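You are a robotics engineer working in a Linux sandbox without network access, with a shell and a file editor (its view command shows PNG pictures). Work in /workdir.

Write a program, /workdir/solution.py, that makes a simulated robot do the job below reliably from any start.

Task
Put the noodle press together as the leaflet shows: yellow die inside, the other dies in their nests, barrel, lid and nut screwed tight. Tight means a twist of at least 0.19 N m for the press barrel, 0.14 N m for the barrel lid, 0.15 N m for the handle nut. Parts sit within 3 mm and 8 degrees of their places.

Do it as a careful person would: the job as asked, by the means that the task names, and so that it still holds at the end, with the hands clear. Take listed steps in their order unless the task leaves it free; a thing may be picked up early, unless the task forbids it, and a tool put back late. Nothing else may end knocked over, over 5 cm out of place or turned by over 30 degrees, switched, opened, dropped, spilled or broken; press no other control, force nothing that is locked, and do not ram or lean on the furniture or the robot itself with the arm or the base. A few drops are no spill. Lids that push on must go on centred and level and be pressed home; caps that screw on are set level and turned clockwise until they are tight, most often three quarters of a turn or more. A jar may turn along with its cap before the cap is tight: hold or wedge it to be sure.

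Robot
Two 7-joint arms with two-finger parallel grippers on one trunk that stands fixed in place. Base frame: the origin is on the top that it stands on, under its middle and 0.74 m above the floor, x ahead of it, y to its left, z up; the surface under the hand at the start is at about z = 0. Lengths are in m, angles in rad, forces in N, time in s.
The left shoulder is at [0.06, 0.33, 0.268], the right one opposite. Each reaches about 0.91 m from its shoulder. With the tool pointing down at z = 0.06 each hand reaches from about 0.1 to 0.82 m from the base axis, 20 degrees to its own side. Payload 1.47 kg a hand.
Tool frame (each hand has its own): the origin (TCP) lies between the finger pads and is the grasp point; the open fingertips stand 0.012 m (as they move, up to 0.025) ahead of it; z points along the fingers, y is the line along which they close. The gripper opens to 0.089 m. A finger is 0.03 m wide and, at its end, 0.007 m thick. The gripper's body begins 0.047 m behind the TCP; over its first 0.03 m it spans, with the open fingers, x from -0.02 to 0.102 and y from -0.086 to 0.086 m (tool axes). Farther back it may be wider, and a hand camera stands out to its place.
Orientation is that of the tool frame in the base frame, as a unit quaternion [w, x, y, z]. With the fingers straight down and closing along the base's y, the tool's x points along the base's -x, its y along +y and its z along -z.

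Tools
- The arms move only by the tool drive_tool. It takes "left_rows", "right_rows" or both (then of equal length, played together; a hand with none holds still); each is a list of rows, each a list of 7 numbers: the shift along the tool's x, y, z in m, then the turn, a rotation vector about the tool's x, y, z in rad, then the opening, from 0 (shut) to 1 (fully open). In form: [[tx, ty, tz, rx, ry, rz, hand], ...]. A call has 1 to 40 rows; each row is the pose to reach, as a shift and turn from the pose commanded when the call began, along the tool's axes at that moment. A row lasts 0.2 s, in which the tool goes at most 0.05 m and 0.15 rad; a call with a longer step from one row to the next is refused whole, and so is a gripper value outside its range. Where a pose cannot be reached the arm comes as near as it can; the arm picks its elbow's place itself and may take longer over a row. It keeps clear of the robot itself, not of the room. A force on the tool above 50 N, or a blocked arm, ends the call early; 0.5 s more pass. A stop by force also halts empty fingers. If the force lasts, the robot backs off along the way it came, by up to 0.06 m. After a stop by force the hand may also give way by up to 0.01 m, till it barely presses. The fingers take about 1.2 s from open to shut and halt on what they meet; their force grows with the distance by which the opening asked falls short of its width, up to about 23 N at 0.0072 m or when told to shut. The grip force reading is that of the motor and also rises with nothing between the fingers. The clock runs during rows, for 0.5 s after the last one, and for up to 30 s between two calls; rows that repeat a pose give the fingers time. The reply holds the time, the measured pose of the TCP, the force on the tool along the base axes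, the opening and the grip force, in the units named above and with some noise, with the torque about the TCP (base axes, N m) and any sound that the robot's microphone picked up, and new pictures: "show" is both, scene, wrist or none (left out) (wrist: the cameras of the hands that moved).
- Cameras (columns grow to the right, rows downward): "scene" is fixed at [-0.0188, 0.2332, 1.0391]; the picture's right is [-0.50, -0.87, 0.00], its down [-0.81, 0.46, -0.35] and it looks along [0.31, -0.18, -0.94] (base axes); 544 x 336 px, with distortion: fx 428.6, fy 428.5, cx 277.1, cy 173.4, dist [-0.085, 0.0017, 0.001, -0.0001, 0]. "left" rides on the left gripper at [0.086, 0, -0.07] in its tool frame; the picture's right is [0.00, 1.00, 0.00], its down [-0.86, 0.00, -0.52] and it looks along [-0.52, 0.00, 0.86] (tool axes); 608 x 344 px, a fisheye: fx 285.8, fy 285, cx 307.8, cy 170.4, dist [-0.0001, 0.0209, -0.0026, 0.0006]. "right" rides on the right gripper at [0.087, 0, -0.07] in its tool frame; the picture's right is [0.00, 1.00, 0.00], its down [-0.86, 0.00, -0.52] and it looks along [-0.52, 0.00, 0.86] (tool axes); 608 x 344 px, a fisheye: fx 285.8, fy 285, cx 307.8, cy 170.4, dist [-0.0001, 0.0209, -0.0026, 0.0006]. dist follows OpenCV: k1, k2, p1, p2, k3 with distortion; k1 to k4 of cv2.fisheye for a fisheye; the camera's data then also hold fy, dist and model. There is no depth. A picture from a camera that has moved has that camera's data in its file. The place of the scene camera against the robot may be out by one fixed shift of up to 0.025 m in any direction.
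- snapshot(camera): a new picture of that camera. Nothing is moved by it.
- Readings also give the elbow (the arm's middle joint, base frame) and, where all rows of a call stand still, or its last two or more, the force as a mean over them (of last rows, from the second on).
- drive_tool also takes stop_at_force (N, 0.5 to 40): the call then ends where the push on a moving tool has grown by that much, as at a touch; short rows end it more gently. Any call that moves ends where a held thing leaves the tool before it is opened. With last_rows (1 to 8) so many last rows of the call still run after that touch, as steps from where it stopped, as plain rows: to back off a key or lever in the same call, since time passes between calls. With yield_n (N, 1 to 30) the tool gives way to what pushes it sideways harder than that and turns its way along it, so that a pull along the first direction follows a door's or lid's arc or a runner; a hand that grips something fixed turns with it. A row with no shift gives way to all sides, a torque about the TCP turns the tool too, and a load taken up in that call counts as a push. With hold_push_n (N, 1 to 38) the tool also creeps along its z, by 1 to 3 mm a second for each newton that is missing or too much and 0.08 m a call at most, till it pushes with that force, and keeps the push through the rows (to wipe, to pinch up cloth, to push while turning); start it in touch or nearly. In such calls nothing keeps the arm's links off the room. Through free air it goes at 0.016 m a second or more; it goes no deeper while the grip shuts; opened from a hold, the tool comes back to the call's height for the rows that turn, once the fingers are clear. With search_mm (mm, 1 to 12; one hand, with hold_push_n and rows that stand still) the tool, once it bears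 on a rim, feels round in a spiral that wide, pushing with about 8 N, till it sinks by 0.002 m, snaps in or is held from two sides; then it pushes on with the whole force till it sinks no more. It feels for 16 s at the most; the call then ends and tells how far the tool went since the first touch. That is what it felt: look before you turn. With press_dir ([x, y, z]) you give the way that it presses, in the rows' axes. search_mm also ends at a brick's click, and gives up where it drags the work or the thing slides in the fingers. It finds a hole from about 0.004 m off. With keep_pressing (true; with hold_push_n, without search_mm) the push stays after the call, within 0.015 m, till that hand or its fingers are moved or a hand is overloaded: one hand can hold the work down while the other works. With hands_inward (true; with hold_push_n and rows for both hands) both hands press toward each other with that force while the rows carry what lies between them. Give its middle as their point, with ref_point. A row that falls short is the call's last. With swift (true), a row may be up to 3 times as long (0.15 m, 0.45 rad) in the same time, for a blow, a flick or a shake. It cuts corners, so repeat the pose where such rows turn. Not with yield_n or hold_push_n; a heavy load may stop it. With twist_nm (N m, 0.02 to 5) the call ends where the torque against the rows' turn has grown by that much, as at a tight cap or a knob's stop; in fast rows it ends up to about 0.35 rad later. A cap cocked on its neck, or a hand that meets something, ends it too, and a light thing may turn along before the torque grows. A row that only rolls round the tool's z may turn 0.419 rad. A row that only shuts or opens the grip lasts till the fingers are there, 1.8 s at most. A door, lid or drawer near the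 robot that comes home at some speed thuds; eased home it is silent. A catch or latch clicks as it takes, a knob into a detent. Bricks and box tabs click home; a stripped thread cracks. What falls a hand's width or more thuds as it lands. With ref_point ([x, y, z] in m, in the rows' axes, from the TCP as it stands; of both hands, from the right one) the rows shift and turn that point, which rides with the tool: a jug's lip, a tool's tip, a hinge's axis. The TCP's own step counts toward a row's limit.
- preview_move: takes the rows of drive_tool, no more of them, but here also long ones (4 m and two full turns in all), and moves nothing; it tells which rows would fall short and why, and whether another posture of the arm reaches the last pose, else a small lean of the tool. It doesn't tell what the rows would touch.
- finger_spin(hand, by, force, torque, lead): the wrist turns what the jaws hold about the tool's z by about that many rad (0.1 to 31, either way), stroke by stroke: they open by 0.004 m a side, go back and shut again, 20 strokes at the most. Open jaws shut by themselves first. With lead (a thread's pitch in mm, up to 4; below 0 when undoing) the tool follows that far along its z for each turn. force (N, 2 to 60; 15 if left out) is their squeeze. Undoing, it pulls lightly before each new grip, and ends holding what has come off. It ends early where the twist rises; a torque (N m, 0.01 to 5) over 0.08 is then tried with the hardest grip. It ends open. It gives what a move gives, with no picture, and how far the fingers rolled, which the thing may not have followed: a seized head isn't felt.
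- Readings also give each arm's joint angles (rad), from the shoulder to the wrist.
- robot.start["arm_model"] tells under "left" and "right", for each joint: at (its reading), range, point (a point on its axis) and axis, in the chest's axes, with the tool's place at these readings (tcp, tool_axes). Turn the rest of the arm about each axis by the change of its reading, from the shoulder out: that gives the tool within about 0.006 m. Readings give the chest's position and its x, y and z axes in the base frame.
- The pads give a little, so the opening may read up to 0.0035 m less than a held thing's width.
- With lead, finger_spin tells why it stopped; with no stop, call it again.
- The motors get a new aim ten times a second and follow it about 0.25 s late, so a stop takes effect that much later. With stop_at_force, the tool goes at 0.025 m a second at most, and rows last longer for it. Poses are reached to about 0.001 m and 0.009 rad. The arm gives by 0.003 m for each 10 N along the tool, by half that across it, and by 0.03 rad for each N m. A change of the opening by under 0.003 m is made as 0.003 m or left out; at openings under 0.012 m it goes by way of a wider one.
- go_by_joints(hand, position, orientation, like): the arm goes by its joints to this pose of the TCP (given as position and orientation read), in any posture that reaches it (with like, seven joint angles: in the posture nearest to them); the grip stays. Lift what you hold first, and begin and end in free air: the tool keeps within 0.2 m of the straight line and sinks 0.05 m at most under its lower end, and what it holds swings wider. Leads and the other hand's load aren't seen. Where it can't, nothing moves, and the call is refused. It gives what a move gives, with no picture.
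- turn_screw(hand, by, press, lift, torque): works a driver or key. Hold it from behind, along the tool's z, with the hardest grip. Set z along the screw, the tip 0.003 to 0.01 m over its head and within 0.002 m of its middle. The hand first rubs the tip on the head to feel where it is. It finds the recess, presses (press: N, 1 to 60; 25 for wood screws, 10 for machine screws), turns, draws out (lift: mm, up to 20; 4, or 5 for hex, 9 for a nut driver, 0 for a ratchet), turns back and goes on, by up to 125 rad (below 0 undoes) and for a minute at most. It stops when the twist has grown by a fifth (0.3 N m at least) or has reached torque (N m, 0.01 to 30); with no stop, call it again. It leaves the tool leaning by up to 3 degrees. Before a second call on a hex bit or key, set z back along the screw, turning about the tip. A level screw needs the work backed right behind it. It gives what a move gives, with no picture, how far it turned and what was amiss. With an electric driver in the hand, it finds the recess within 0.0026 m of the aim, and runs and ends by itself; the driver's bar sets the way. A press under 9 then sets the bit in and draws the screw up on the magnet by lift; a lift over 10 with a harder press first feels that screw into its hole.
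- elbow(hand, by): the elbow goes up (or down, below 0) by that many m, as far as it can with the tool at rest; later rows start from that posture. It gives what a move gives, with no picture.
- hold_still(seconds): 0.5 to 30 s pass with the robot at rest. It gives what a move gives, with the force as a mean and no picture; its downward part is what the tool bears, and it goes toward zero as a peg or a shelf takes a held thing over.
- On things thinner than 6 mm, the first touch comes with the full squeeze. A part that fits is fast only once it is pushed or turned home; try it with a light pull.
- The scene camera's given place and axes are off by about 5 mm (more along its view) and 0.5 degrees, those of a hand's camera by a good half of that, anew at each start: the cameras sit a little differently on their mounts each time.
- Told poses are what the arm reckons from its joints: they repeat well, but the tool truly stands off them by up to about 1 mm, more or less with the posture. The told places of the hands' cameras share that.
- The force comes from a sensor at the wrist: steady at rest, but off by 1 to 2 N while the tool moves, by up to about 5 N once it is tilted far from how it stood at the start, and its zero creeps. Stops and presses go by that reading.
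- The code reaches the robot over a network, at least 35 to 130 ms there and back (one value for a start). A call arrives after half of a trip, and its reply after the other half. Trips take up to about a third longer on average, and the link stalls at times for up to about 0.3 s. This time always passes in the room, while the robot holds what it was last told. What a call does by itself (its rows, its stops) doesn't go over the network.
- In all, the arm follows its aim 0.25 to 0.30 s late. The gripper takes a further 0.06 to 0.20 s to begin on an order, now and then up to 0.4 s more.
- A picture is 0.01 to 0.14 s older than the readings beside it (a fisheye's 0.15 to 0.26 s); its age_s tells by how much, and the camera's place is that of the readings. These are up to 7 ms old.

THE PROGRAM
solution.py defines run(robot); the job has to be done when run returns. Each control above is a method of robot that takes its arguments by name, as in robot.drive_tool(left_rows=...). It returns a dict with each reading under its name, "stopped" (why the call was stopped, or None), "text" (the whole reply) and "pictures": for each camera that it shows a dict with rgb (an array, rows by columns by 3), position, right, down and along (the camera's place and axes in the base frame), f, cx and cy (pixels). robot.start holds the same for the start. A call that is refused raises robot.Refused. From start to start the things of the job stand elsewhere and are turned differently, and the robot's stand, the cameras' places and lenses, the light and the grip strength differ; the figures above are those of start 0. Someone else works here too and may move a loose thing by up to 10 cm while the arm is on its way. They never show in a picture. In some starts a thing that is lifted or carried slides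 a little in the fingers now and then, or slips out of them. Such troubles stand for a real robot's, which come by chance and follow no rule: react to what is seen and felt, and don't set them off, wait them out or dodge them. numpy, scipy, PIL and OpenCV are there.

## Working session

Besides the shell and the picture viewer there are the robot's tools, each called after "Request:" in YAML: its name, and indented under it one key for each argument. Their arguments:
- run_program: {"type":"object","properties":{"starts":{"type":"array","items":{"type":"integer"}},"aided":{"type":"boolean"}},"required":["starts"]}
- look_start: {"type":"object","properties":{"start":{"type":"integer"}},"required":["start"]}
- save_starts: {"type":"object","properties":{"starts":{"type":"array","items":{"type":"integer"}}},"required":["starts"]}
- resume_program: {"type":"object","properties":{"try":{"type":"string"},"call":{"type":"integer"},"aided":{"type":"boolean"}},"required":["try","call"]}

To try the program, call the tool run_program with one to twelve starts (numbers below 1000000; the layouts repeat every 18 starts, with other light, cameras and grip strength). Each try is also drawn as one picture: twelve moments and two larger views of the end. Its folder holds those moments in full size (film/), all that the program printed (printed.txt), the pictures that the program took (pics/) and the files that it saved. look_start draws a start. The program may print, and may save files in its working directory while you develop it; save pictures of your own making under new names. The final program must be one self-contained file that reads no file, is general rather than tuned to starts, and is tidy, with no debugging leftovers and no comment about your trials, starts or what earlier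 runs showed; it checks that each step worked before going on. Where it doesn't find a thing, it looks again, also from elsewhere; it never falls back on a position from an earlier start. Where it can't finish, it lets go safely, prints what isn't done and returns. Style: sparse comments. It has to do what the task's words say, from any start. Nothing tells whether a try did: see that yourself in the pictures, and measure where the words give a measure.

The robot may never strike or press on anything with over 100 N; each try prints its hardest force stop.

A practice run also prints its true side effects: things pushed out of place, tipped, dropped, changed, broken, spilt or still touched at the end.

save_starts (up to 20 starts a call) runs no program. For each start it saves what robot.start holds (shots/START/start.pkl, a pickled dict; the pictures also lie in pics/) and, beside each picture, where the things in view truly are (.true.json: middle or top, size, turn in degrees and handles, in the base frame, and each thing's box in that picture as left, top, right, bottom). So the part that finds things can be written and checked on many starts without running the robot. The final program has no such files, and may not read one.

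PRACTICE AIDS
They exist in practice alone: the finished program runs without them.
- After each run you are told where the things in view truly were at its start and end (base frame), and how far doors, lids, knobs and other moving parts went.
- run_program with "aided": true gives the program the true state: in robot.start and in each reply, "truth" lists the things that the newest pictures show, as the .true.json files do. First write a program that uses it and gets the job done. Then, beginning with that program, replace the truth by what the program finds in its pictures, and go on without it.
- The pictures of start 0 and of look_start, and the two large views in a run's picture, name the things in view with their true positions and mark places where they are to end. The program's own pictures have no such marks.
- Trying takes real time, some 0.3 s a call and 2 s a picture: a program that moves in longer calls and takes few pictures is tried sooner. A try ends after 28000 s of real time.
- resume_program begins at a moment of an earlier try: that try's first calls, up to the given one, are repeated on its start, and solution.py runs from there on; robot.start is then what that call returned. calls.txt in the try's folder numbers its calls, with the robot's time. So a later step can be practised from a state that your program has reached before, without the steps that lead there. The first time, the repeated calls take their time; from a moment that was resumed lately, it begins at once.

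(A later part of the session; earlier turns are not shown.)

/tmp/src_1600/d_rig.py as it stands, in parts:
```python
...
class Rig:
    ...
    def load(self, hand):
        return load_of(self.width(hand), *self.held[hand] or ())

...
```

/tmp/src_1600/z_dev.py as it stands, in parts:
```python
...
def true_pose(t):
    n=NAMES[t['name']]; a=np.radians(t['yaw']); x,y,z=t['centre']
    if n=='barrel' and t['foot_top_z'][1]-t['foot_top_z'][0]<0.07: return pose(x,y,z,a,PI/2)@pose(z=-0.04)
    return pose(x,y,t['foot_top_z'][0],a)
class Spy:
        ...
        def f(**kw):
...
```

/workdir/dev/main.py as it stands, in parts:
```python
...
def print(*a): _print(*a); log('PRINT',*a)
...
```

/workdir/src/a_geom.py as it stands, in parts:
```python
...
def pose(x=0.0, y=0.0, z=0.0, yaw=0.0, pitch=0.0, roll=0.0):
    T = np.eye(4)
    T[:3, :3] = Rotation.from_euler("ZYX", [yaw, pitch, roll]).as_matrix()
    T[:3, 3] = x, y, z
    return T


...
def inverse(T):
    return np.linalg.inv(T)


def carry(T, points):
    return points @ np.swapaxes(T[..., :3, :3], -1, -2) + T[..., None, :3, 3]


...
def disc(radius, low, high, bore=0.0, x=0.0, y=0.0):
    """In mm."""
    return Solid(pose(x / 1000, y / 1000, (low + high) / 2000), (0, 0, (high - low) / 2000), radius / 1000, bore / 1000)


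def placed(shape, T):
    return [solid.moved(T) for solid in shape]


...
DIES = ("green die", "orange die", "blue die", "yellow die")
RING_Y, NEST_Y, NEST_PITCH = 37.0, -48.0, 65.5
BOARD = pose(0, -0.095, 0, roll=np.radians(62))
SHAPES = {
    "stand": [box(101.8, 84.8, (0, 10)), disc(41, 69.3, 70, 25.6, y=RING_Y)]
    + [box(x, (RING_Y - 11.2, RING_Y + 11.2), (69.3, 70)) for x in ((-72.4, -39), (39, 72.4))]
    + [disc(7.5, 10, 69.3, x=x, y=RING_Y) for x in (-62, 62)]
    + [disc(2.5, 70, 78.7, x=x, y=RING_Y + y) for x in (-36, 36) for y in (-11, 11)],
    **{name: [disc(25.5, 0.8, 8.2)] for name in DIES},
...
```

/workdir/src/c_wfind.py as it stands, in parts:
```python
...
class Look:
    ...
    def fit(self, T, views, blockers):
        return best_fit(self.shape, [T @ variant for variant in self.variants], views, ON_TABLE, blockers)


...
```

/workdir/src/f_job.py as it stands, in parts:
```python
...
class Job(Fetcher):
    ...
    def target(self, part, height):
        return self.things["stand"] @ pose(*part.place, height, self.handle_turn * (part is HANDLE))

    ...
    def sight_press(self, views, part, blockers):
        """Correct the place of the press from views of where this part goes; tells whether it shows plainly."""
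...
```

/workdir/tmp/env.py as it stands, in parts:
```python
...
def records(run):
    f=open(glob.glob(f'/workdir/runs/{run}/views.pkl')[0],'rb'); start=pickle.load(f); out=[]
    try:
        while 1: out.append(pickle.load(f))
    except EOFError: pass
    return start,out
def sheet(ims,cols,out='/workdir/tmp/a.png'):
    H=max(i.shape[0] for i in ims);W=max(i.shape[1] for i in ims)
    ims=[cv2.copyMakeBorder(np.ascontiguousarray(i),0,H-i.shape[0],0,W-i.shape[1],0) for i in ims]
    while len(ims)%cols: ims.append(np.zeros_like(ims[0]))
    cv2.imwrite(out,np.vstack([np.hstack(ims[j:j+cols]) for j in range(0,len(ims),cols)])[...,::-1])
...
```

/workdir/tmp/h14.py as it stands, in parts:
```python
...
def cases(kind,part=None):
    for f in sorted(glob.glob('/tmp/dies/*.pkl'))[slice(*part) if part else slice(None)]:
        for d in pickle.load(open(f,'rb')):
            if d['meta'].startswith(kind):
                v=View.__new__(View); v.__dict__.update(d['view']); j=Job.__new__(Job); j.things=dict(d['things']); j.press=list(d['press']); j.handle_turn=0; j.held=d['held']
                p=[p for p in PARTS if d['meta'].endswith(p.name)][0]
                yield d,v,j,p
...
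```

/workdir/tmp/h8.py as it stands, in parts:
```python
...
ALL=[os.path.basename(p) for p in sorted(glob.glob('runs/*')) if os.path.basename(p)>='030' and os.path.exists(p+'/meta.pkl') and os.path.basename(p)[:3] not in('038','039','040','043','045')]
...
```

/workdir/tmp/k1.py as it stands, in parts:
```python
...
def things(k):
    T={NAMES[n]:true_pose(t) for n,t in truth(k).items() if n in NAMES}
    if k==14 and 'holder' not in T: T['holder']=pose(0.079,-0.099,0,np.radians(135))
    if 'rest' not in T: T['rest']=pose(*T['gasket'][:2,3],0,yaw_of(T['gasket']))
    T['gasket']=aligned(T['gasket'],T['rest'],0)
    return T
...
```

```bash
cd /workdir; sed -n 420,545p src/f_job.py; cat src/z_dev.py; cat dev/main.py
```

```text
        return min(pairs, key=lambda pair: pair[0].cost + pair[1].cost)

    def choose_handle_turn(self):
        turn = turns(24)
        self.handle_turn = turn[self.holds(yaw_of(self.things["stand"]) + turn)[0].index] % PI

    def stroke(self, hand, angle, **options):
        """Turn what is between the jaws clockwise, and roll back with them open; tells whether the twist ended it."""
        before = self.aim[hand]
        stopped = self.call("finger_spin", hand=hand, by=angle, force=20, **options)
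        self.aim[hand], self.opening[hand] = self.tool(hand), self.width(hand)
        self.line(hand, raised(before, self.aim[hand][2, 3] - before[2, 3]))
        if stopped and "twist" not in stopped:
            raise Trouble(f"turning failed: {stopped}")
        return bool(stopped)

    def tighten(self, part):
        hold, spot = self.holds(yaw_of(self.things["handle"]) + turns(2)) if part is NUT else (None, None)
        spot = spot or next(iter(self.turners(part)), None)
        if not spot:
            raise Trouble(f"no hand can turn the {part.name}")
        hand = spot.hand
        if hold:
            self.jaws(hold.hand, 0.05)
            self.go(hold)
            if self.line(hold.hand, hold.goal, 0.005, touch=6) or self.jaws(hold.hand, HANDLE.shut) < 0.02:
                raise Trouble("the fingers did not close on the handle")
        self.withdraw(hand)
        self.jaws(hand, part.open)
        self.go(spot)
        T = self.check(hand, part, self.things[part.name][2, 3])
        if self.line(hand, shifted(spot.goal, T[:3, 3] - (*spot.goal[:2, 3], part.stop + 0.006)), 0.005, touch=6):
            raise Trouble(f"the fingers met something on the way to the {part.name}")
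        sink, thread = part.lead / 1000 * STROKE / (2 * PI), {"torque": part.twist, "lead": part.lead}
        for _ in range(int((part.stop - part.home) / sink) + 8):
            if self.stroke(hand, STROKE, **thread) and self.stroke(hand, 1.0, **thread):
                break
            self.things[part.name] = self.target(part, max(self.things[part.name][2, 3] - sink, part.home))
        else:
            raise Trouble(f"the {part.name} does not get tight")
        if hold:
            self.jaws(hold.hand, 0.05)
            self.withdraw(hold.hand)
            if self.handle_turn > 0.1:
                for _ in range(2):
                    self.stroke(hand, self.handle_turn / 2)
                self.handle_turn = 0.0
                self.things["handle"] = self.target(HANDLE, HANDLE.home)
        self.withdraw(hand)
        self.check(hand, part, part.home)

    def let_go(self, part):
        """Free both hands, and get them clear."""
        for hand in HANDS:
            if self.way_out[hand] is not None and not self.held[hand]:
                self.jaws(hand, max(part.open, self.width(hand) + 0.008 * (part is NUT)))
            self.withdraw(hand)
        for hand in HANDS:
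            if self.held[hand]:
                self.set_aside(hand, part)

    def search(self, part):
        """Look for a part in its place, round where it was, and then everywhere."""
        name, views = part.name, []
        if name in self.things:
            last, place = self.things[name][:3, 3], self.target(part, part.home + part.length)[:3, 3]
            if name in self.handled and norm((last - place)[:2]) < 0.12:
                views = self.views_round(place, (max(place[2], part.entry) + 0.11,) * 3)
                for height in (part.stop, part.home) if part.lead else (part.home,):
                    if self.seen_in_place(part, height, views) is not None:
                        return
            views += self.views_round(last, (0.27 + last[2] / 2,) * 4)
        untouched = name not in self.handled and self.attempt < 3
        self.find_again(name, [self.find_moved] * untouched + [self.find_fallen], views)

    def mount(self, part):
        """One attempt at a step of the leaflet; a later one first sets right what went wrong."""
        in_hand = any(self.held.values())
        if self.attempt:
            self.let_go(part)
        if self.press_lost:
            self.find_press()
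        if part.name not in self.things or self.attempt and not in_hand and part.name not in self.press:
            self.search(part)
        if part.name not in self.press:
            if part is HANDLE:
                self.choose_handle_turn()
            hand = self.fetch(part)
            self.insert(hand, part)
            self.check(hand, part, part.stop if part.lead else part.home)
        if part.lead:
            self.tighten(part)

    def work(self):
        self.survey([part.name for part in PARTS])
        for part in PARTS:
            self.doubts, self.tried = [], []
            for self.attempt in range(12):
                if attempted(self.mount, part):
                    self.done.append(part.name)
                    break
            else:
                return self.let_go(part)


def attempted(step, *arguments):
    try:
        step(*arguments)
    except Exception as trouble:
        print(trouble if isinstance(trouble, Trouble) else repr(trouble))
        return False
    return True


def run(robot):
    job = Job(robot)
    attempted(job.work)
    for hand in 2 * HANDS:
        attempted(job.park, hand)
    missing = [part.name for part in PARTS if part.name not in job.done]
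    print("not done: " + ", ".join(missing) if missing else "the press is put together")


import pickle, time, traceback
LOG=open('log.txt','w')
def log(*a): LOG.write(' '.join(map(str,a))+'\n'); LOG.flush()
np.set_printoptions(precision=4,suppress=True,linewidth=200)
NAMES={'press stand':'stand','thin noodle die':'yellow die','flat noodle die':'green die','thick noodle die':'orange die','wide noodle die':'blue die','die holder':'holder','barrel gasket':'gasket','press plunger':'plunger','buffer ring':'buffer ring','press handle':'handle','press barrel':'barrel','barrel lid':'lid','handle nut':'nut','leaflet':'leaflet','wooden rest':'rest'}
def true_pose(t):
    n=NAMES[t['name']]; a=np.radians(t['yaw']); x,y,z=t['centre']
    if n=='barrel' and t['foot_top_z'][1]-t['foot_top_z'][0]<0.07: return pose(x,y,z,a,PI/2)@pose(z=-0.04)
    return pose(x,y,t['foot_top_z'][0],a)
class Spy:
    def __init__(s,robot):
        s.r=robot; s.Refused=robot.Refused; s.start=robot.start; s.n=0; s.truth={}; s.tag=''; s.f=open('views.pkl','wb'); s.note(s.start)
        pickle.dump({k:v for k,v in s.start.items() if k!='pictures'},s.f)
    def note(s,r):
        for t in r.get('truth') or []:
            if t['name'] in NAMES: s.truth[NAMES[t['name']]]=t
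    def __getattr__(s,m):
        def f(**kw):
            s.n+=1; h=kw.get('hand') or ('left' if 'left_rows' in kw else 'right')
            try: r=getattr(s.r,m)(**kw)
            except s.Refused as e: log(f'#{s.n} {m} REFUSED {e}'); raise
            s.note(r)
            if h+'_position' in r:
                o={k:v for k,v in kw.items() if k not in('hand','position','orientation','like','left_rows','right_rows')}
                dq=f" dq={np.abs(np.array(kw['like'])-r[h+'_joint angles']).max():.3f}" if 'like' in kw else ''
                if 'like' in kw and np.abs(np.array(kw['like'])-r[h+'_joint angles']).max()>0.2: dq+=f" like={np.round(kw['like'],2).tolist()} got={np.round(r[h+'_joint angles'],2).tolist()}"
                snd=[l for l in r['text'].split('\n') if l.startswith(('sound','fingers rolled','heard'))or 'thud' in l or 'crack' in l or 'felt' in l or 'first touch' in l]
                log(f"#{s.n} {m[:5]} {h[0]} t={r['t']} p={r[h+'_position']} F={r[h+'_ft_force']} w={r[h+'_grip_width']} g={r[h+'_grasp_force']} q7={r[h+'_joint angles'][6]} Tz={r[h+'_torque'][2]}{dq} {o or ''} {(r['stopped'] or '').replace('the force on the tool changed by as much as was asked; the commanded pose','FORCE')[:150]} {snd or ''}")
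            if r.get('pictures'):
                pickle.dump(dict(n=s.n,tag=s.tag,state={k:v for k,v in r.items() if k not in('text','truth')},truth=dict(s.truth),seen=[NAMES.get(t['name']) for t in r.get('truth') or []]),s.f); s.f.flush()
            return r
        return f

LAST={}
Part.middle=lambda p,T: middle_of(p.name,T)
_fit=fit
def fit(*a,**k):
    r=_fit(*a,**k); LAST['fit']=r; return r
def vec(A,B):
    v=np.r_[1000*(B[:3,3]-A[:3,3]),np.degrees(Rotation.from_matrix(B[:3,:3]@A[:3,:3].T).as_rotvec())]; return v.round(1).tolist()
_free=free_fit
def free_fit(name,T,views,b):
    r=_free(name,T,views,b)
    if sys._getframe(1).f_code.co_name=='find_fallen': log('  CLOSE'.strip(),name,f's={r[0]:.2f}',len(views),middle_of(name,r[1]).round(3),f'tilt {np.degrees(tilt_of(r[1])):.0f}','up' if right_way_up(name,r[1],views) else 'over')
    return r
_tint=tint
def tint(*a):
    LAST['tint']=_tint(*a); return LAST['tint']
import sys
_print=print
def print(*a): _print(*a); log('PRINT',*a)
class Dev(Job):
    def tr(s,n):
        t=s.robot.truth.get(n); return f"true={t['centre']} z={t['foot_top_z']} yaw={t['yaw']} tilt={t.get('tilt')}" if t else ''
    def err(s,n,T):
        t=s.robot.truth.get(n)
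        if not t: return ''
        p=[p for p in PARTS if p.name==n]; m=p[0].middle(T) if p else T[:3,3]
        return f"err={(1000*(m-t['centre']))[:2].round(1).tolist()} z={1000*T[2,3]:.1f}/{1000*t['foot_top_z'][0]:.0f} tilt={np.degrees(tilt_of(T)):.1f}/{t.get('tilt')} yaw={np.degrees(yaw_of(T)):.0f}/{t['yaw']:.0f}"
    def note(s,tag):
        s.robot.tag=tag
        pickle.dump(dict(n=s.robot.n,meta=tag,things=dict(s.things),held=dict(s.held),mounts={h:m.copy() for h,m in s.mounts.items()},press=list(s.press)),s.robot.g); s.robot.g.flush()
    def survey(s,names):
        s.robot.tag='survey'; super().survey(names); s.note('surveyed')
        for n,T in s.things.items(): log('FOUND',n,s.err(n,T))
    def mount(s,p): log('=====' if not s.attempt else '--- again',p.name,f'call {s.robot.n} cpu {time.process_time():.0f}'); s.note('place '+p.name); return super().mount(p)
    def search(s,p):
        s.note('search '+p.name)
        try: return super().search(p)
        finally: log('SEARCH',p.name,s.err(p.name,s.things[p.name]) if p.name in s.things else '',p.name in s.press); s.note('searched '+p.name)
    def tighten(s,p): log('===== tighten',p.name,f'call {s.robot.n}'); s.note('tighten '+p.name); return super().tighten(p)
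    def pick(s,p,spot,grip): log('PICK',p.name,spot.hand,f'{spot.cost:.1f} lean {np.degrees(np.arccos(np.clip(-spot.goal[2,2],-1,1))):.0f}'); s.picking=p; return super().pick(p,spot,grip)
    def put_down(s,p,spot): log('PUT',p.name,f'{spot.cost:.1f}',spot.goal[:3,3]); return super().put_down(p,spot)
    def sight(s,h,p):
        s.note('sight '+p.name)
        try: return super().sight(h,p)
        finally: log('SIGHT',p.name,s.err(p.name,s.things[p.name]) if p.name in s.things else '',f"s={LAST['fit'][1]:.2f}")
    def insert(s,h,p):
        s.robot.tag='insert '+p.name; return super().insert(h,p)
    def sight_grip(s,h,p,v):
        s.note('grip '+p.name); g=s.held[h][1]; r=super().sight_grip(h,p,v); F=LAST['fit']; t=s.tool(h)
        fr=best_fit(p.shape,[t@g],[v],(0.004,0.0003,0.004,0.003,0.1,0.05),axes=t[:3,:3])
        tr=s.robot.truth[p.name]; sl=1000*(carry(inverse(t),np.array([tr['centre']]))[0]-s.true_grip)
        log('GRIP',p.name,s.err(p.name,F[0]),f"s={F[1]:.2f}",'ch',vec(g,inverse(t)@F[0])[:1],f'free s={fr[1]:.2f}',np.array(vec(g,inverse(t)@fr[0]))[[0,2,4]].tolist(),'slide',sl.round(0).tolist()); return r
    def jaws(s,h,w):
        r=super().jaws(h,w)
        if getattr(s,'picking',None) and w<s.picking.width: s.true_grip=carry(inverse(s.tool(h)),np.array([s.robot.truth[s.picking.name]['centre']]))[0]; s.picking=None
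        return r
    def sight_press(s,v,p,b):
        T=s.target(p,0); r=super().sight_press(v,p,b); log('PRESS',s.err('stand',s.things['stand']),f"s={LAST['fit'][1]:.2f}",'change',vec(T,s.target(p,0))[:2],'axis',s.target(p,0)[:2,3]); return r
    def check(s,h,p,z):
        s.robot.tag='check '+p.name; s.note('check '+p.name)
        return super().check(h,p,z)
    def seen_in_place(s,p,z,views):
        try: return super().seen_in_place(p,z,views)
        finally: log('CHECK',p.name,s.err(p.name,LAST['fit'][0]),f"s={LAST['fit'][1]*LAST.get('tint',0)**.5:.2f}",'off',vec(s.target(p,z),LAST['fit'][0])[:2],s.tr(p.name))
def attempted(step,*a):
    try: step(*a)
    except Trouble as e: print(e); return False
    except Exception: print('CRASH',traceback.format_exc()[-500:]); return False
    return True
_run=run
def run(robot):
    global Job
    spy=Spy(robot); spy.g=open('meta.pkl','wb'); Job=Dev
    try: _run(spy)
    except Exception: print('CRASH',traceback.format_exc()[-600:]); log(traceback.format_exc())
```

```bash
cd /workdir; cat src/c_vision.py; cat tmp/h13.py tmp/h14.py; cat tmp/env.py
```

```text
# ---------------------------------------------------------------- seeing

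FAR = 5.0
WOOD = np.float32([1.21, 1, 0.71])
TO_TONE = np.float32([[1 / 3, 1, 0], [1 / 3, -1, 1], [1 / 3, 0, -1]])


def sample(image, uv):
    flat = np.asarray(uv, np.float32).reshape(-1, 2)
    grid = np.resize(flat, (len(flat) // 1024 + 1, 1024, 2))
    values = cv2.remap(image, grid, None, cv2.INTER_LINEAR, borderMode=cv2.BORDER_CONSTANT)
    return values.reshape(grid.size // 2, -1)[:len(flat)].reshape(uv.shape[:-1] + image.shape[2:])


def edge_field(image, floor):
    """Direction of the colour edges as a doubled angle, of length near 1 where they stand above `floor`."""
    gx, gy = (cv2.Sobel(image, cv2.CV_32F, k, 1 - k, scale=1 / 8) for k in (1, 0))
    xx, yy, xy = (cv2.GaussianBlur((a * b).sum(2), (0, 0), 0.8) for a, b in ((gx, gx), (gy, gy), (gx, gy)))
    return np.dstack([xx - yy, 2 * xy]) / (xx + yy + np.float32(floor) ** 2)[..., None]


def balanced(image, mask):
    """The picture, divided by the colour that the table has in it."""
    pixels = image[mask][::7] + 1
    tint = WOOD * np.median(pixels)
    for _ in range(2):
        like = norm((np.log(pixels / tint) @ TO_TONE)[:, 1:]) < 0.13
        if like.sum() > 500:
            tint = np.median(pixels[like], 0)
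    return image / tint


class View:
    """A picture of a hand's fisheye camera. `mount` corrects the camera's told pose; its views share it."""

    def __init__(self, picture, mount, tool, width, robot_balls):
        self.mount, self.told = mount, pose(*picture["position"])
        self.told[:3, :3] = np.array([picture["right"], picture["down"], picture["along"]]).T
        self.focal, self.centre = np.array([picture["f"], picture["fy"]]), np.array([picture["cx"], picture["cy"]])
        self.bend = np.r_[picture["dist"][::-1], 1]
        image = cv2.GaussianBlur(np.asarray(picture["rgb"], np.float32), (0, 0), 0.6)
        self.range = self.unhidden(image.shape[:2], tool, width, robot_balls)
        self.image = balanced(image, self.range == FAR)
        grain = norm(np.diff(self.image, axis=0))[self.range[1:] == FAR]
        self.floor = max(2.2 * np.median(grain), 0.02)

    @property
    def frame(self):
        return self.told @ self.mount

    @property
    def eye(self):
        return self.frame[:3, 3]

    def project(self, points):
        local = (points - self.eye) @ self.frame[:3, :3]
        side = np.hypot(local[..., 0], local[..., 1]) + 1e-12
        angle = np.minimum(np.arctan2(side, local[..., 2]), 1.7)
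        return local[..., :2] * (angle * np.polyval(self.bend, angle ** 2) / side)[..., None] * self.focal + self.centre

    def unhidden(self, size, tool, width, robot_balls):
        """How far each pixel sees before the lens's rim or the robot is in the way."""
        free = np.full(size, FAR, np.float32)
        for ball in robot_balls[np.argsort(-norm(robot_balls[:, :3] - self.eye))]:
            ray = ball[:3] - self.eye
            if ray @ self.frame[:3, 2] > 0.3 * norm(ray) > 0.4 * ball[3]:
                rim = ball[:3] + ball[3] * ring(16) @ np.linalg.svd(ray[None])[2][1:]
                cv2.fillPoly(free, [self.project(rim).astype(np.int32)], float(norm(ray)))
        margin = 0.001 if self.mount[:3, 3].any() else 0.004
        link = box(12, (500 * width - 4, 500 * width + 55), (-62, 1000 * reach_of_tips(width) - 55))
        for solid in placed(finger_shape(width) + [link, link.moved(pose(yaw=PI))], tool):
            corners = Solid(solid.frame, solid.half + margin).corners()
            cv2.fillConvexPoly(free, cv2.convexHull(self.project(corners).astype(np.int32)), 0)
        free[:3] = free[-3:] = free[:, :3] = free[:, -3:] = 0
        return free * cv2.circle(np.zeros(size, np.uint8), self.centre.astype(int), int(1.06 * self.focal[0]), 1, -1)

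    def sees(self, points):
        return sample(self.range, np.round(self.project(points))) > norm(points - self.eye)


def hidden(solids, points, eye, skin=3e-4):
    """Whether a solid lies between each point and the eye."""
    covered = np.zeros(len(points), bool)
    for solid in solids:
        start = (points - solid.frame[:3, 3]) @ solid.frame[:3, :3]
        ray = (eye - points) @ solid.frame[:3, :3] + 1e-12

        def circle(radius):
            square = (ray[:, :2] ** 2).sum(1)
            middle = -(start[:, :2] * ray[:, :2]).sum(1) / square
            half = np.sqrt(np.maximum(middle ** 2 - ((start[:, :2] ** 2).sum(1) - radius ** 2) / square, 0))
            return middle - half, middle + half

        bounds = np.sort([(sign * (solid.half - skin) - start) / ray for sign in (-1, 1)], 0)
        if solid.radius:
            bounds[:, :, 0] = bounds[:, :, 1] = circle(solid.radius - skin)
        enter, leave = np.maximum(bounds[0].max(1), 0), np.minimum(bounds[1].min(1), 1)
        if solid.bore:
            inner = circle(solid.bore + skin)
            leave = np.where((inner[0] <= enter) & (leave <= inner[1]), -1, leave)
        covered |= enter < leave
    return covered


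def outline(solids, eye, angle):
    """Points and directions along the edges and silhouettes that the eye can see, about `angle` apart."""
    points, directions = [], []
    for solid in solids:
        half, lines, arcs = solid.half, [], []
        spacing = angle * norm(solid.frame[:3, 3] - eye)
        if solid.radius:
            local = carry(inverse(solid.frame), eye[None])[0]
            graze = np.arccos(min(solid.radius / (norm(local[:2]) + 1e-9), 1))
            facing = np.arctan2(local[1], local[0])
            for side in facing + np.array([-graze, graze] if graze else []):
                lines.append((solid.radius * np.array([np.cos(side), np.sin(side), 0]), 2))
            for radius, z in itertools.product({solid.radius, solid.bore} - {0}, (-half[2], half[2])):
                a = facing + turns(int(2 * PI * radius / spacing) + 4)
                cos, sin, zero = np.cos(a), np.sin(a), np.zeros(len(a))
                arcs.append((np.c_[radius * cos, radius * sin, zero + z], np.c_[-sin, cos, zero]))
        else:
            lines = [(np.roll((0, a, b), k) * half, k) for k in range(3) for a in (-1, 1) for b in (-1, 1)]
        for middle, k in lines:
            count = round(2 * half[k] / spacing)
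            along = ((np.arange(count) + 0.5) / max(count, 1) * 2 - 1) * half[k]
            arcs.append((middle + np.outer(along, np.eye(3)[k]), np.tile(np.eye(3)[k], (count, 1))))
        points += [carry(solid.frame, p) for p, _ in arcs]
        directions += [d @ solid.frame[:3, :3].T for _, d in arcs]
    points, directions = np.vstack(points), np.vstack(directions)
    seen = ~hidden(solids, points, eye)
    return points[seen], directions[seen]


def trace(view, solids, blockers, pixels=3.0):
    """The visible outline: its points, and their places and normals in the picture."""
    points, directions = outline(solids, view.eye, pixels / view.focal[0])
    seen = view.sees(points) & ~hidden(blockers, points, view.eye)
    points, directions = points[seen], directions[seen]
    uv = view.project(points)
    tangent = view.project(points + 1e-4 * directions) - uv
    return points, uv, tangent[:, ::-1] * (1, -1) / (norm(tangent)[:, None] + 1e-12)


def levers(view, shape, T, blockers, axes):
    """Places and normals of the outline, and how far it moves along them with a step of the shape or of the camera."""
    points, uv, normals = trace(view, placed(shape, T), blockers)
    pull = np.stack([((view.project(points + 1e-5 * axis) - uv) * normals).sum(1) for axis in np.eye(3)], 1) / 1e-5
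    by_shape = np.c_[pull @ axes, np.cross(points - T[:3, 3], pull) @ axes]
    by_camera = np.c_[-pull @ view.frame[:3, :3], np.cross(view.eye - points, pull) @ view.frame[:3, :3]]
    return uv, normals, np.c_[by_shape, by_camera]


def stepped(T, step, axes):
    return shifted(from_vector(np.r_[0, 0, 0, axes @ step[3:6]]) @ shifted(T, -T[:3, 3]), T[:3, 3] + axes @ step[:3])


def edges_along(view, uv, normals, reach):
    """At every half pixel along each normal: the offset, the slope of the colour, and up to 1 where an edge lies."""
    offsets = np.arange(-2 * reach - 3, 2 * reach + 4) / 2
    along, across = normals[:, ::-1] * (1, -1), offsets[:, None] * normals[:, None]
    profile = sum(sample(view.image, (uv + k * along)[:, None] + across) for k in (-1, 0, 1)) / 3
    slope = norm(profile[:, 2:] - profile[:, :-2])
    before, here, after = slope[:, :-2], slope[:, 1:-1], slope[:, 2:]
    fine = np.clip(0.25 * (after - before) / np.maximum(2 * here - before - after, 1e-9), -0.25, 0.25)
    peak = (here >= before) & (here > after)
    return offsets[2:-2] + fine, here, peak * here ** 2 / (here ** 2 + (2 * view.floor) ** 2)


def fit(shape, T, views, leeway, blockers=(), axes=np.eye(3), reaches=(3, 2, 1.5), mount=None):
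    """Move a shape onto the edges near it in the views; gives its pose and the share of its outline that shows.
    `leeway` is the likely error of its shift and turn along `axes`. The views' `mount`, if given, is corrected too."""
    prior = (np.r_[leeway, (0,) * 6 if mount is None else (0.003,) * 3 + (0.006,) * 3] + 1e-9) ** -2
    total, support = np.zeros(12), 0.0
    for reach in reaches:
        rows = []
        for view in views:
            uv, normals, J = levers(view, shape, T, blockers, axes)
            offsets, slope, edges = edges_along(view, uv, normals, reach)
            best = np.arange(len(uv)), (edges * slope ** 0.25 * np.exp(-(offsets / reach) ** 2)).argmax(1)
            rows.append((J, offsets[best], edges[best]))
        J, offset, weight = map(np.concatenate, zip(*rows))
        if len(J) < 10:
            return T, 0.0
        step = np.zeros(12)
        for scale in np.linspace(0.7, 0.3, 5) * reach:
            trust = weight / (1 + ((offset - J @ step) / scale) ** 2) ** 2 / 4
            step = np.linalg.solve((J.T * trust) @ J + np.diag(prior), J.T @ (trust * offset) - prior * total)
        support = np.mean(weight * np.exp(-0.5 * (offset - J @ step) ** 2 / 0.8 ** 2))
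        total += step
        T = stepped(T, step, axes)
        if mount is not None:
            mount[:] = mount @ from_vector(step[6:])
    return T, support


SCATTER = np.random.default_rng(0).normal(size=(3000, 6)) * np.linspace(0.2, 1.4, 3000)[:, None]


def hunt(shape, T, views, leeway, blockers, axes, count):
    """The `count` poses, among many within the leeway, that put most of the outline onto edges."""
    steps, hits, moves = SCATTER * leeway, [], []
    for view in views:
        uv, normals, J = levers(view, shape, T, blockers, axes)
        if len(uv):
            edges = cv2.GaussianBlur(np.float32(edges_along(view, uv, normals, 30)[2]), (0, 1), 2)
            moves.append(np.float32(J[:, :6] @ steps.T))
            hits.append(np.take_along_axis(edges, np.clip(2 * moves[-1] + 61.5, 0, 122).astype(int), 1))
    if not hits:
        return [T]
    merit, moves, poses = np.vstack(hits).mean(0), np.vstack(moves)[::5], []
    for _ in range(count):
        best = merit.argmax()
        poses.append(stepped(T, steps[best], axes))
        merit[np.mean((moves - moves[:, best, None]) ** 2, 0) < 4] = 0
    return poses


def best_fit(shape, guesses, views, leeway, blockers=(), axes=np.eye(3)):
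    """Like fit, from the best poses round the guesses. Few edges tell the turn about z, so it has a hunt of its own."""
    starts = [start for T in guesses for start in hunt(shape, T, views, leeway, blockers, axes, 1 + 3 // len(guesses))]
    fits = [fit(shape, T, views, leeway, blockers, axes, (3, 2)) for T in starts]
    T = max(fits, key=lambda result: result[1])[0]
    T = hunt(shape, T, views, np.r_[np.zeros(5), leeway[5]], blockers, axes, 1)[0]
    return fit(shape, T, views, leeway, blockers, axes, (2, 1.5))


def fit_mount(shape, T, views):
    """Correct the mount that the views share from a shape on the table near T; gives what fit gives."""
    mount, trials = views[0].mount, []
    mount[:] = np.eye(4)
    guesses = [best_fit(shape, [T], [view], (0.008, 0.008, 0, 0, 0, 0.04))[0] for view in views]
    for guess in guesses + [np.mean(guesses, 0)]:
        T, support = fit(shape, levelled(guess), views, (0.01, 0.01, 0.0005, 0.002, 0.002, 0.05),
                         reaches=(8, 5, 3, 2, 1.5), mount=mount)
        trials.append((levelled(T), support, mount.copy()))
        mount[:] = np.eye(4)
    T, support, mount[:] = max(trials, key=lambda trial: trial[1])
    return T, support
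__name__='x'
exec(open('/workdir/tmp/h8.py').read())
os.makedirs('/tmp/dies',exist_ok=True)
for run_ in ALL[int(sys.argv[1])::2]:
    M=[m for m in metas(run_) if m['meta'] in [f'{k} {n}' for k in('check','grip') for n in DIES[:3]]]
    f=open(f'/workdir/runs/{run_}/views.pkl','rb'); st=pickle.load(f); r=Scene(Rec(st)); out=[]
    for m in M:
        for h in HANDS: r.mounts[h][:]=m['mounts'][h]
        while 1:
            x=pickle.load(f)
            if x['n']>=m['n']+m['meta'].startswith('check'): break
        r.state=x['state']; h=[h for h in r.state['pictures'] if h in HANDS][0]; v=r.view(h); v.rgb=r.state['pictures'][h]['rgb']; v.mount=v.mount.copy(); v.image=v.image.astype(np.float32)
        out.append(dict(m,view=v.__dict__,truth=x['truth'],tool=r.tool(h),hand=h,run=run_))
    pickle.dump(out,open(f'/tmp/dies/{run_}.pkl','wb'))
exec(open('/workdir/tmp/env.py').read())
def cases(kind,part=None):
    for f in sorted(glob.glob('/tmp/dies/*.pkl'))[slice(*part) if part else slice(None)]:
        for d in pickle.load(open(f,'rb')):
            if d['meta'].startswith(kind):
                v=View.__new__(View); v.__dict__.update(d['view']); j=Job.__new__(Job); j.things=dict(d['things']); j.press=list(d['press']); j.handle_turn=0; j.held=d['held']
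                p=[p for p in PARTS if d['meta'].endswith(p.name)][0]
                yield d,v,j,p
if __name__=='__main__':
  ims=[]
  for d,v,j,p in cases('check',(int(sys.argv[1]),None,2)):
    t=d['truth'][p.name]
    if t['centre'][2]<0.012 or t['centre'][2]>0.03: continue
    j.sight_press([v],p,placed(p.shape,j.target(p,p.home))); target=j.target(p,p.home); b=j.solids([p.name])
    T,s=best_fit(p.shape,[target],[v],(0.0015,0.0015,0,0,0,0.04),b)
    F,sf=fit(p.shape,T,[v],(0.002,0.002,0.001,0.05,0.05,0.01),b,reaches=(3,2,1.5,1.5))
    nest=(true_pose(d['truth']['stand'])@pose(*p.place))[:2,3]
    print(d['run'],p.name[:3],t.get('tilt'),'%.1f %.1f %.2f %.1f %.2f'%(1000*norm(nest-t['centre'][:2]),1000*norm((T-target)[:2,3]),s,np.degrees(tilt_of(F)),sf),flush=True)
import pickle,time,json,glob,sys
sys.path.insert(0,'/workdir')
import os
for f in sorted(glob.glob('/workdir/src/[a-y]_*.py')): exec(compile(open(f).read(),f,'exec'))
Part.middle=lambda p,T: middle_of(p.name,T)
np.set_printoptions(precision=3,suppress=True,linewidth=150)
NAMES={'press stand':'stand','thin noodle die':'yellow die','flat noodle die':'green die','thick noodle die':'orange die','wide noodle die':'blue die','die holder':'holder','barrel gasket':'gasket','press plunger':'plunger','buffer ring':'buffer ring','press handle':'handle','press barrel':'barrel','barrel lid':'lid','handle nut':'nut','leaflet':'leaflet','wooden rest':'rest'}
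def true_pose(t):
    n=NAMES[t['name']]; a=np.radians(t['yaw']); x,y,z=t['centre']
    if n=='barrel' and t['foot_top_z'][1]-t['foot_top_z'][0]<0.07: return pose(x,y,z,a,PI/2)@pose(z=-0.04)
    return pose(x,y,t['foot_top_z'][0],a)
class Fake:
    Refused=RuntimeError
    def __init__(s,k): s.start=pickle.load(open(f'/workdir/shots/{k}/start.pkl','rb'))
class Kin:
    """kinematic stand-in for the robot"""
    Refused=RuntimeError
    def __init__(s,k):
        s.start=pickle.load(open(f'/workdir/shots/{k}/start.pkl','rb')); s.s=dict(s.start); s.s['pictures']={}; s.n=0
        s.arms={h:Arm(s.start['arm_model'][h],np.array([0,0,0.268])) for h in HANDS}
    def put(s,h,q):
        T=s.arms[h].forward(np.array([q]))[0][0]; s.s=dict(s.s); s.n+=1
        s.s['text']=''; s.s[h+'_joint angles']=list(q); s.s[h+'_position']=T[:3,3].tolist(); s.s[h+'_orientation']=np.roll(Rotation.from_matrix(T[:3,:3]).as_quat(),1).tolist(); return s.s
    def go_by_joints(s,hand,position,orientation,like): return s.put(hand,like)
    def drive_tool(s,left_rows=None,right_rows=None,**kw):
        h='left' if left_rows else 'right'; a=s.arms[h]; q=np.array([s.s[h+'_joint angles']]); T=a.forward(q)[0][0]
        for r in left_rows or right_rows: q,_=a.follow((T@from_vector(np.array(r[:6])))[None],q)
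        s.s[h+'_grip_width']=r[6]*MAX_WIDTH; return s.put(h,q[0])
def records(run):
    f=open(glob.glob(f'/workdir/runs/{run}/views.pkl')[0],'rb'); start=pickle.load(f); out=[]
    try:
        while 1: out.append(pickle.load(f))
    except EOFError: pass
    return start,out
def sheet(ims,cols,out='/workdir/tmp/a.png'):
    H=max(i.shape[0] for i in ims);W=max(i.shape[1] for i in ims)
    ims=[cv2.copyMakeBorder(np.ascontiguousarray(i),0,H-i.shape[0],0,W-i.shape[1],0) for i in ims]
    while len(ims)%cols: ims.append(np.zeros_like(ims[0]))
    cv2.imwrite(out,np.vstack([np.hstack(ims[j:j+cols]) for j in range(0,len(ims),cols)])[...,::-1])
class Rec:
    def __init__(s,st): s.start=st
def load(run,tags=None):
    st,R=records(run); r=Scene(Rec(st)); V=[]
    for x in R:
        if tags and x['tag'] not in tags: continue
        r.state=x['state']
        for h,p in x['state']['pictures'].items():
            if h not in HANDS: continue
            v=r.view(h)
            v.hand,v.tag,v.rgb,v.tool,v.truth,v.n,v.width=h,x['tag'],p['rgb'],r.tool(h),{n:true_pose(t) for n,t in x['truth'].items()},x['n'],r.width(h); V.append(v)
    return r,V
def draw(v,solids,k=2,crop=True,blockers=(),gamma=0.8,pad=25,mask=False):
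    im=(255*np.clip(v.rgb/np.percentile(v.rgb,99),0,1)**gamma).astype(np.uint8)
    if mask: im[v.range<FAR]//=2; im[v.range<FAR,2]+=100
    im=cv2.resize(im,None,fx=k,fy=k,interpolation=cv2.INTER_CUBIC if k>1 else cv2.INTER_AREA); U=[]
    for s in solids:
        P,uv,n=trace(v,s,blockers); U.append(uv)
        for p in (uv+0.5)*k-0.5: cv2.circle(im,tuple(np.round(p*16).astype(int).tolist()),8 if k<3 else 14,(0,255,0),-1,cv2.LINE_AA,4)
    U=np.vstack(U) if U else []
    if crop and len(U):
        a=np.maximum((U.min(0)-pad)*k,0).astype(int); b=((U.max(0)+pad)*k).astype(int); im=im[a[1]:b[1],a[0]:b[0]]
    return im[::-1,::-1]

RUNS=['019_start3','020_start21','020_start18','020_start2','020_start10']+[f'022_start{k}' for k in(37,40,41,42,43,52,53)]

def metas(run):
    f=open(glob.glob(f'/workdir/runs/{run}/meta.pkl')[0],'rb'); out=[]
    try:
        while 1: out.append(pickle.load(f))
    except EOFError: pass
    return out
def loadm(run):
    """scene, views (with calibrated mounts), metas"""
    M=metas(run); st,R=records(run); r=Scene(Rec(st))
    if M:
        for h in HANDS: r.mounts[h][:]=M[0]['mounts'][h]
    V=[]
    for x in R:
        r.state=x['state']
        for h,p in x['state']['pictures'].items():
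            if h not in HANDS: continue
            v=r.view(h)
            v.hand,v.tag,v.rgb,v.tool,v.truth,v.n,v.width=h,x['tag'],p['rgb'],r.tool(h),{n:true_pose(t) for n,t in x['truth'].items()},x['n'],r.width(h); v.raw=x['truth']; V.append(v)
    return r,V,M
```

```bash
cd /workdir; ls runs/048_start126; cat > /tmp/n1.py <<'E'
exec(open('/workdir/tmp/h14.py').read().split("if __name__")[0])
R={n:[] for n in DIES[:3]}; G={}
for d,v,j,p in cases(''):
    t=d['truth'][p.name]; S=true_pose(d['truth']['stand'])
    loc=1000*carry(inverse(S),np.array([t['centre']]))[0]
    if d['meta'].startswith('check') and 0.012<t['centre'][2]<0.03:
        est=1000*carry(inverse(S),j.target(p,0)[None,:3,3])[0]
        R[p.name].append((*loc[:2],t.get('tilt') or 0,*est[:2]))
for n,a in R.items():
    a=np.array(a); f=a[a[:,2]<2]
    print(n,len(a),'flat mean',f[:,:2].mean(0),'sd',f[:,:2].std(0),'min',f[:,:2].min(0),'max',f[:,:2].max(0),'est nest mean',a[:,3:].mean(0),'sd',a[:,3:].std(0))
    print(a[a[:,2]>=2])
pickle.dump(R,open('/tmp/R.pkl','wb'))
E
OMP_NUM_THREADS=1 python /tmp/n1.py; python - <<'E'
import pickle
d=pickle.load(open(sorted(__import__('glob').glob('/tmp/dies/*.pkl'))[0],'rb'))[0]
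print(d['truth']['stand'],d['truth']['green die'])
E
```

```text
calls.txt
film
film.png
log.txt
meta.pkl
pics
printed.txt
solution.py
views.pkl
green die 48 flat mean [-63.97  -48.911] sd [0.668 0.605] min [-65.635 -50.196] max [-62.416 -47.685] est nest mean [-65.012 -47.168] sd [0.834 0.971]
[[-64.416 -46.428   6.    -65.236 -47.802]
 [-64.597 -46.564   6.    -65.534 -46.393]]
orange die 48 flat mean [  0.162 -48.942] sd [0.507 0.582] min [ -0.845 -50.088] max [  1.581 -47.757] est nest mean [  0.204 -47.338] sd [0.872 0.799]
[[  1.587 -46.146   6.     -0.125 -46.628]]
blue die 48 flat mean [ 64.019 -49.05 ] sd [0.599 0.709] min [ 62.437 -50.424] max [ 65.213 -47.428] est nest mean [ 65.071 -47.496] sd [1.164 0.967]
[[ 65.604 -47.499   6.     65.849 -48.147]]
{'name': 'press stand', 'centre': [0.276, 0.064, 0.04], 'size': [0.204, 0.17, 0.079], 'yaw': -133.0, 'tilt': 0, 'foot_top_z': [0.0, 0.079]} {'name': 'flat noodle die', 'centre': [0.287, 0.142, 0.056], 'size': [0.051, 0.051, 0.009], 'yaw': 119.0, 'tilt': 0, 'foot_top_z': [0.052, 0.061]}
```

```bash
cd /workdir; cat > /tmp/n2.py <<'E'
exec(open('/workdir/tmp/h14.py').read().split("if __name__")[0])
ims=[]
for k,(d,v,j,p) in enumerate(cases('grip',(0,12,2))):
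    if p.name!='green die': continue
    S=j.things['stand']
    im=(255*np.clip(v.rgb/np.percentile(v.rgb,99),0,1)**0.8).astype(np.uint8)
    ims.append(im[::-1,::-1])
sheet(ims,2)
E
OMP_NUM_THREADS=1 python /tmp/n2.py; cat > /tmp/n3.py <<'E'
exec(open('/workdir/tmp/h8.py').read())
import re
H=[]
for run_ in ALL:
    st,R=records(run_); x=R[-1]['truth']; S=true_pose(x['stand'])
    H.append([1000*carry(inverse(S),np.array([x[n]['centre']]))[0][:2] for n in ('holder','barrel','lid','nut','green die','orange die','blue die')])
H=np.array(H); print(len(H)); print(np.median(H,0)); print(H.mean(0)); print(H.std(0))
E
OMP_NUM_THREADS=1 python /tmp/n3.py
```

```text
Traceback (most recent call last):
  File "/tmp/n3.py", line 1, in <module>
    exec(open('/workdir/tmp/h8.py').read())
    ~~~~^^^^^^^^^^^^^^^^^^^^^^^^^^^^^^^^^^^
  File "<string>", line 18, in <module>
IndexError: list index out of range
```

View /workdir/tmp/a.png

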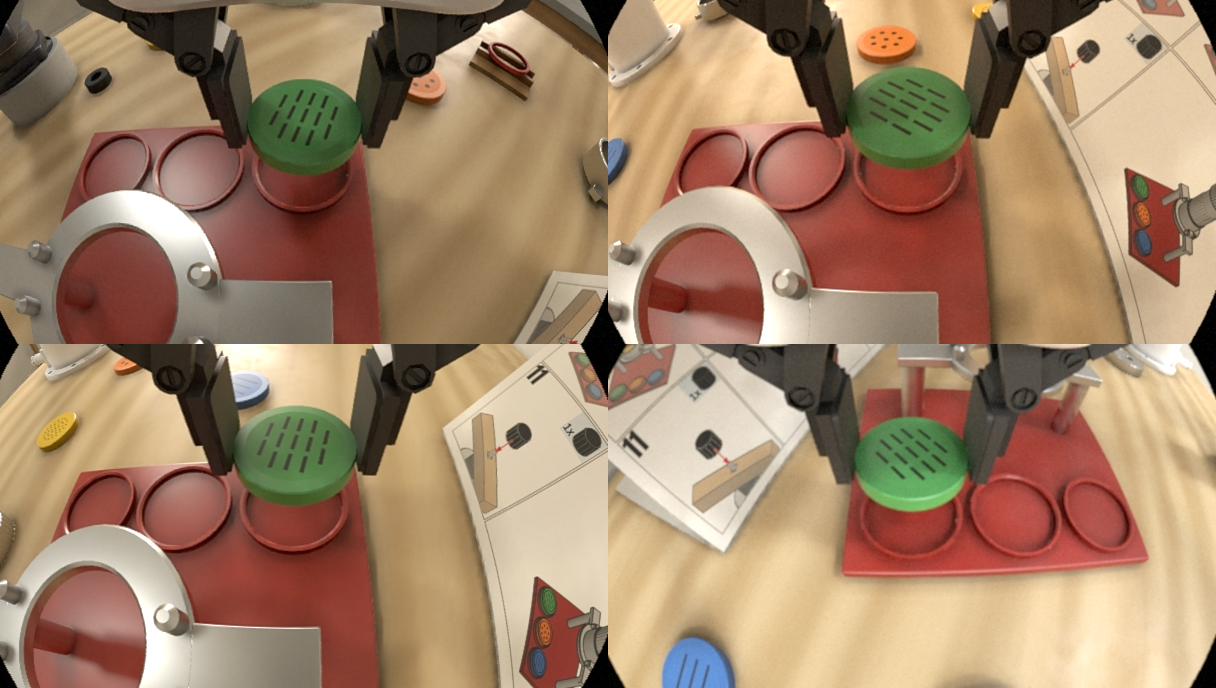

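```bash
cd /workdir; cat tmp/h8.py | head -20; cat > /tmp/n3.py <<'E'
exec(open('/workdir/tmp/env.py').read())
H=[]
for f in sorted(glob.glob('/tmp/dies/*.pkl')):
    run_=os.path.basename(f)[:-4]
    st,R=records(run_); x=R[-1]['truth']; S=true_pose(x['stand'])
    H.append([1000*carry(inverse(S),np.array([x[n]['centre']]))[0][:2] for n in ('holder','barrel','lid','nut','green die','orange die','blue die')])
H=np.array(H); print(len(H)); print(np.median(H,0)); print(H.mean(0)); print(H.std(0))
E
OMP_NUM_THREADS=1 python /tmp/n3.py
```

```text
# cache the survey views (first sweep + calibration) of each run in compact form
exec(open('/workdir/tmp/env.py').read())
def survey(run_,upto=20):
    M=metas(run_); f=open(f'/workdir/runs/{run_}/views.pkl','rb'); st=pickle.load(f); r=Scene(Rec(st)); V=[]
    for h in HANDS: r.mounts[h][:]=M[0]['mounts'][h]
    while len(V)<upto:
        x=pickle.load(f)
        if x['tag']!='survey': break
        r.state=x['state']
        for h,p in x['state']['pictures'].items():
            if h in HANDS:
                v=r.view(h); v.hand,v.rgb,v.truth=h,p['rgb'],{n:true_pose(t) for n,t in x['truth'].items()}; V.append(v)
    r.things=dict(M[0]['things']); r.walls=placed(BEHIND_LEAFLET,r.things['leaflet'])
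    return r,V
ALL=[os.path.basename(p) for p in sorted(glob.glob('runs/*')) if os.path.basename(p)>='030' and os.path.exists(p+'/meta.pkl') and os.path.basename(p)[:3] not in('038','039','040','043','045')]
seen=set(); ALL=[r for r in ALL[::-1] if r!='046_start115' and not (r[4:] in seen or seen.add(r[4:]))]
if __name__=='__main__':
  for run_ in ALL[int(sys.argv[1])::2]:
    r,V=survey(run_); T=V[-1].truth['handle']; tones=[]; tab=[]
    for v in best_views(V,T[:3,3]):
55
[[ -0.035  37.054]
 [ -0.008  37.   ]
 [ -0.008  36.797]
 [  0.044  36.847]
 [-63.826 -48.836]
 [  0.121 -48.877]
 [ 64.036 -49.251]]
[[-19.394  55.511]
 [ -1.446  11.603]
 [  2.232  -0.811]
 [-13.132   6.638]
 [-63.483 -47.827]
 [ -1.637 -45.485]
 [ 54.313 -41.949]]
[[106.008  62.943]
 [ 53.231  88.434]
 [ 63.262 132.311]
 [ 83.291 104.546]
 [ 54.578  62.262]
 [ 71.199  39.614]
 [ 59.108  57.388]]
```

```bash
cd /workdir; sed -i 's/RING_Y, NEST_Y, NEST_PITCH = 37.0, -48.0, 65.5/RING_Y, NEST_Y, NEST_PITCH = 37.0, -49.0, 64.0/' src/a_geom.py; grep -n "NEST_" src/*.py; cat > /tmp/n4.py <<'E'
exec(open('/workdir/tmp/h14.py').read().split("if __name__")[0])
C=[c for c in cases('grip',(0,None,2)) if c[3].name=='green die']
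base=SHAPES['stand']
def rims(o,i,lo,hi): return [disc(o,lo,hi,i,x=x,y=NEST_Y) for x in (-64,0,64)]
P=[]
for d,v,j,p in C:
    held=d['tool']@j.held[d['hand']][1]; b=placed(p.shape,held)
    j.sight_press([v],p,b); P.append((v,j.things['stand'],b))
def ev(q):
    r=[]
    for v,S,b in P:
        T,s=fit(rims(*q),S,[v],(0.001,0.001,0,0,0,0.005),b+placed(base[1:],S),reaches=(2,1.5,1.5)); r.append((s,*(1000*(inverse(S)@T@pose(0,-0.049))[:2,3]-(0,-49))))
    return np.mean(r,0),np.std(r,0)
q=np.array([30,27,10,15.]); best=ev(q)[0][0]; print(len(P),best)
for st in (1,0.5,0.25):
  for it in range(2):
    for k in range(4):
        for sg in (-1,1):
            while 1:
                q2=q.copy(); q2[k]+=sg*st
                if q2[3]-q2[2]<0.4 or q2[0]-q2[1]<0.6: break
                s=ev(q2)[0][0]
                if s>best: best,q=s,q2
                else: break
    print(q,ev(q),flush=True)
E
OMP_NUM_THREADS=1 timeout 560 python /tmp/n4.py
```

```text
src/a_geom.py:159:RING_Y, NEST_Y, NEST_PITCH = 37.0, -49.0, 64.0
src/f_job.py:45:    Part("green die", 50.8, 3, 16, 12.5, 10, (-NEST_PITCH, NEST_Y), period=PI, play=2),
src/f_job.py:46:    Part("orange die", 50.8, 3, 16, 12.5, 10, (0, NEST_Y), period=2 * PI / 7, play=2),
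src/f_job.py:47:    Part("blue die", 50.8, 3, 16, 12.5, 10, (NEST_PITCH, NEST_Y), period=PI, play=2),
24 0.41802371383804243
[29. 27. 10. 14.] (array([ 0.47 , -0.068, -0.312]), array([0.089, 0.418, 0.39 ]))
[29. 27. 10. 14.] (array([ 0.47 , -0.068, -0.312]), array([0.089, 0.418, 0.39 ]))
[29. 27. 10. 14.] (array([ 0.47 , -0.068, -0.312]), array([0.089, 0.418, 0.39 ]))
[29. 27. 10. 14.] (array([ 0.47 , -0.068, -0.312]), array([0.089, 0.418, 0.39 ]))
[29. 27. 10. 14.] (array([ 0.47 , -0.068, -0.312]), array([0.089, 0.418, 0.39 ]))
[29. 27. 10. 14.] (array([ 0.47 , -0.068, -0.312]), array([0.089, 0.418, 0.39 ]))
```

```bash
cd /workdir; cat /tmp/st2.py; (OMP_NUM_THREADS=1 python tmp/h14.py 0 > /tmp/h2a.txt & OMP_NUM_THREADS=1 python tmp/h14.py 1 > /tmp/h2b.txt; wait); python /tmp/st2.py; cat /tmp/h2a.txt /tmp/h2b.txt | awk '$3>1'; cat /tmp/h2a.txt /tmp/h2b.txt | sort -k5 -n | tail -12
```

```text
import numpy as np
L=open('/tmp/h2a.txt').readlines()+open('/tmp/h2b.txt').readlines(); np.set_printoptions(precision=2,suppress=True,linewidth=150)
print([l for l in L if l[0]!='0'][:8]); L=[l for l in L if l[0]=='0']
A=np.array([[float(x) for x in l.split()[2:]] for l in L]); rim=(A[:,0]%180>2)&(A[:,0]<178)
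print(len(A)); print(np.percentile(A[~rim],[0,5,50,90,95,99,100],axis=0)[:,1:]); print(*[l for l,r in zip(L,rim) if r],sep='')
[]
144
[[0.2  0.1  0.65 0.1  0.69]
 [0.3  0.2  0.69 0.2  0.71]
 [0.7  0.7  0.78 0.5  0.79]
 [1.31 1.2  0.82 1.   0.83]
 [1.6  1.4  0.83 1.1  0.85]
 [1.86 1.8  0.86 1.46 0.87]
 [1.9  2.   0.87 1.5  0.87]]
046_start116 gre 6 2.6 4.1 0.62 0.3 0.63
047_start123 ora 6 3.3 4.1 0.61 0.5 0.65
048_start126 gre 6 2.5 4.1 0.56 0.2 0.56
048_start128 blu 6 2.2 5.2 0.60 0.4 0.60

046_start116 gre 6 2.6 4.1 0.62 0.3 0.63
047_start123 ora 6 3.3 4.1 0.61 0.5 0.65
048_start126 gre 6 2.5 4.1 0.56 0.2 0.56
048_start128 blu 6 2.2 5.2 0.60 0.4 0.60
031_start17 blu 0 0.9 1.4 0.79 0.3 0.79
041_start100 gre 0 0.6 1.4 0.74 1.5 0.79
041_start101 gre 0 0.7 1.4 0.79 0.7 0.80
033_start10 gre 0 1.4 1.5 0.74 0.5 0.74
047_start115 gre 0 0.8 1.7 0.77 0.4 0.78
044_start114 blu 0 0.4 1.8 0.79 0.5 0.80
048_start143 blu 0 0.5 1.8 0.79 0.3 0.78
048_start130 blu 0 1.9 2.0 0.86 0.6 0.86
046_start116 gre 6 2.6 4.1 0.62 0.3 0.63
047_start123 ora 6 3.3 4.1 0.61 0.5 0.65
048_start126 gre 6 2.5 4.1 0.56 0.2 0.56
048_start128 blu 6 2.2 5.2 0.60 0.4 0.60
```

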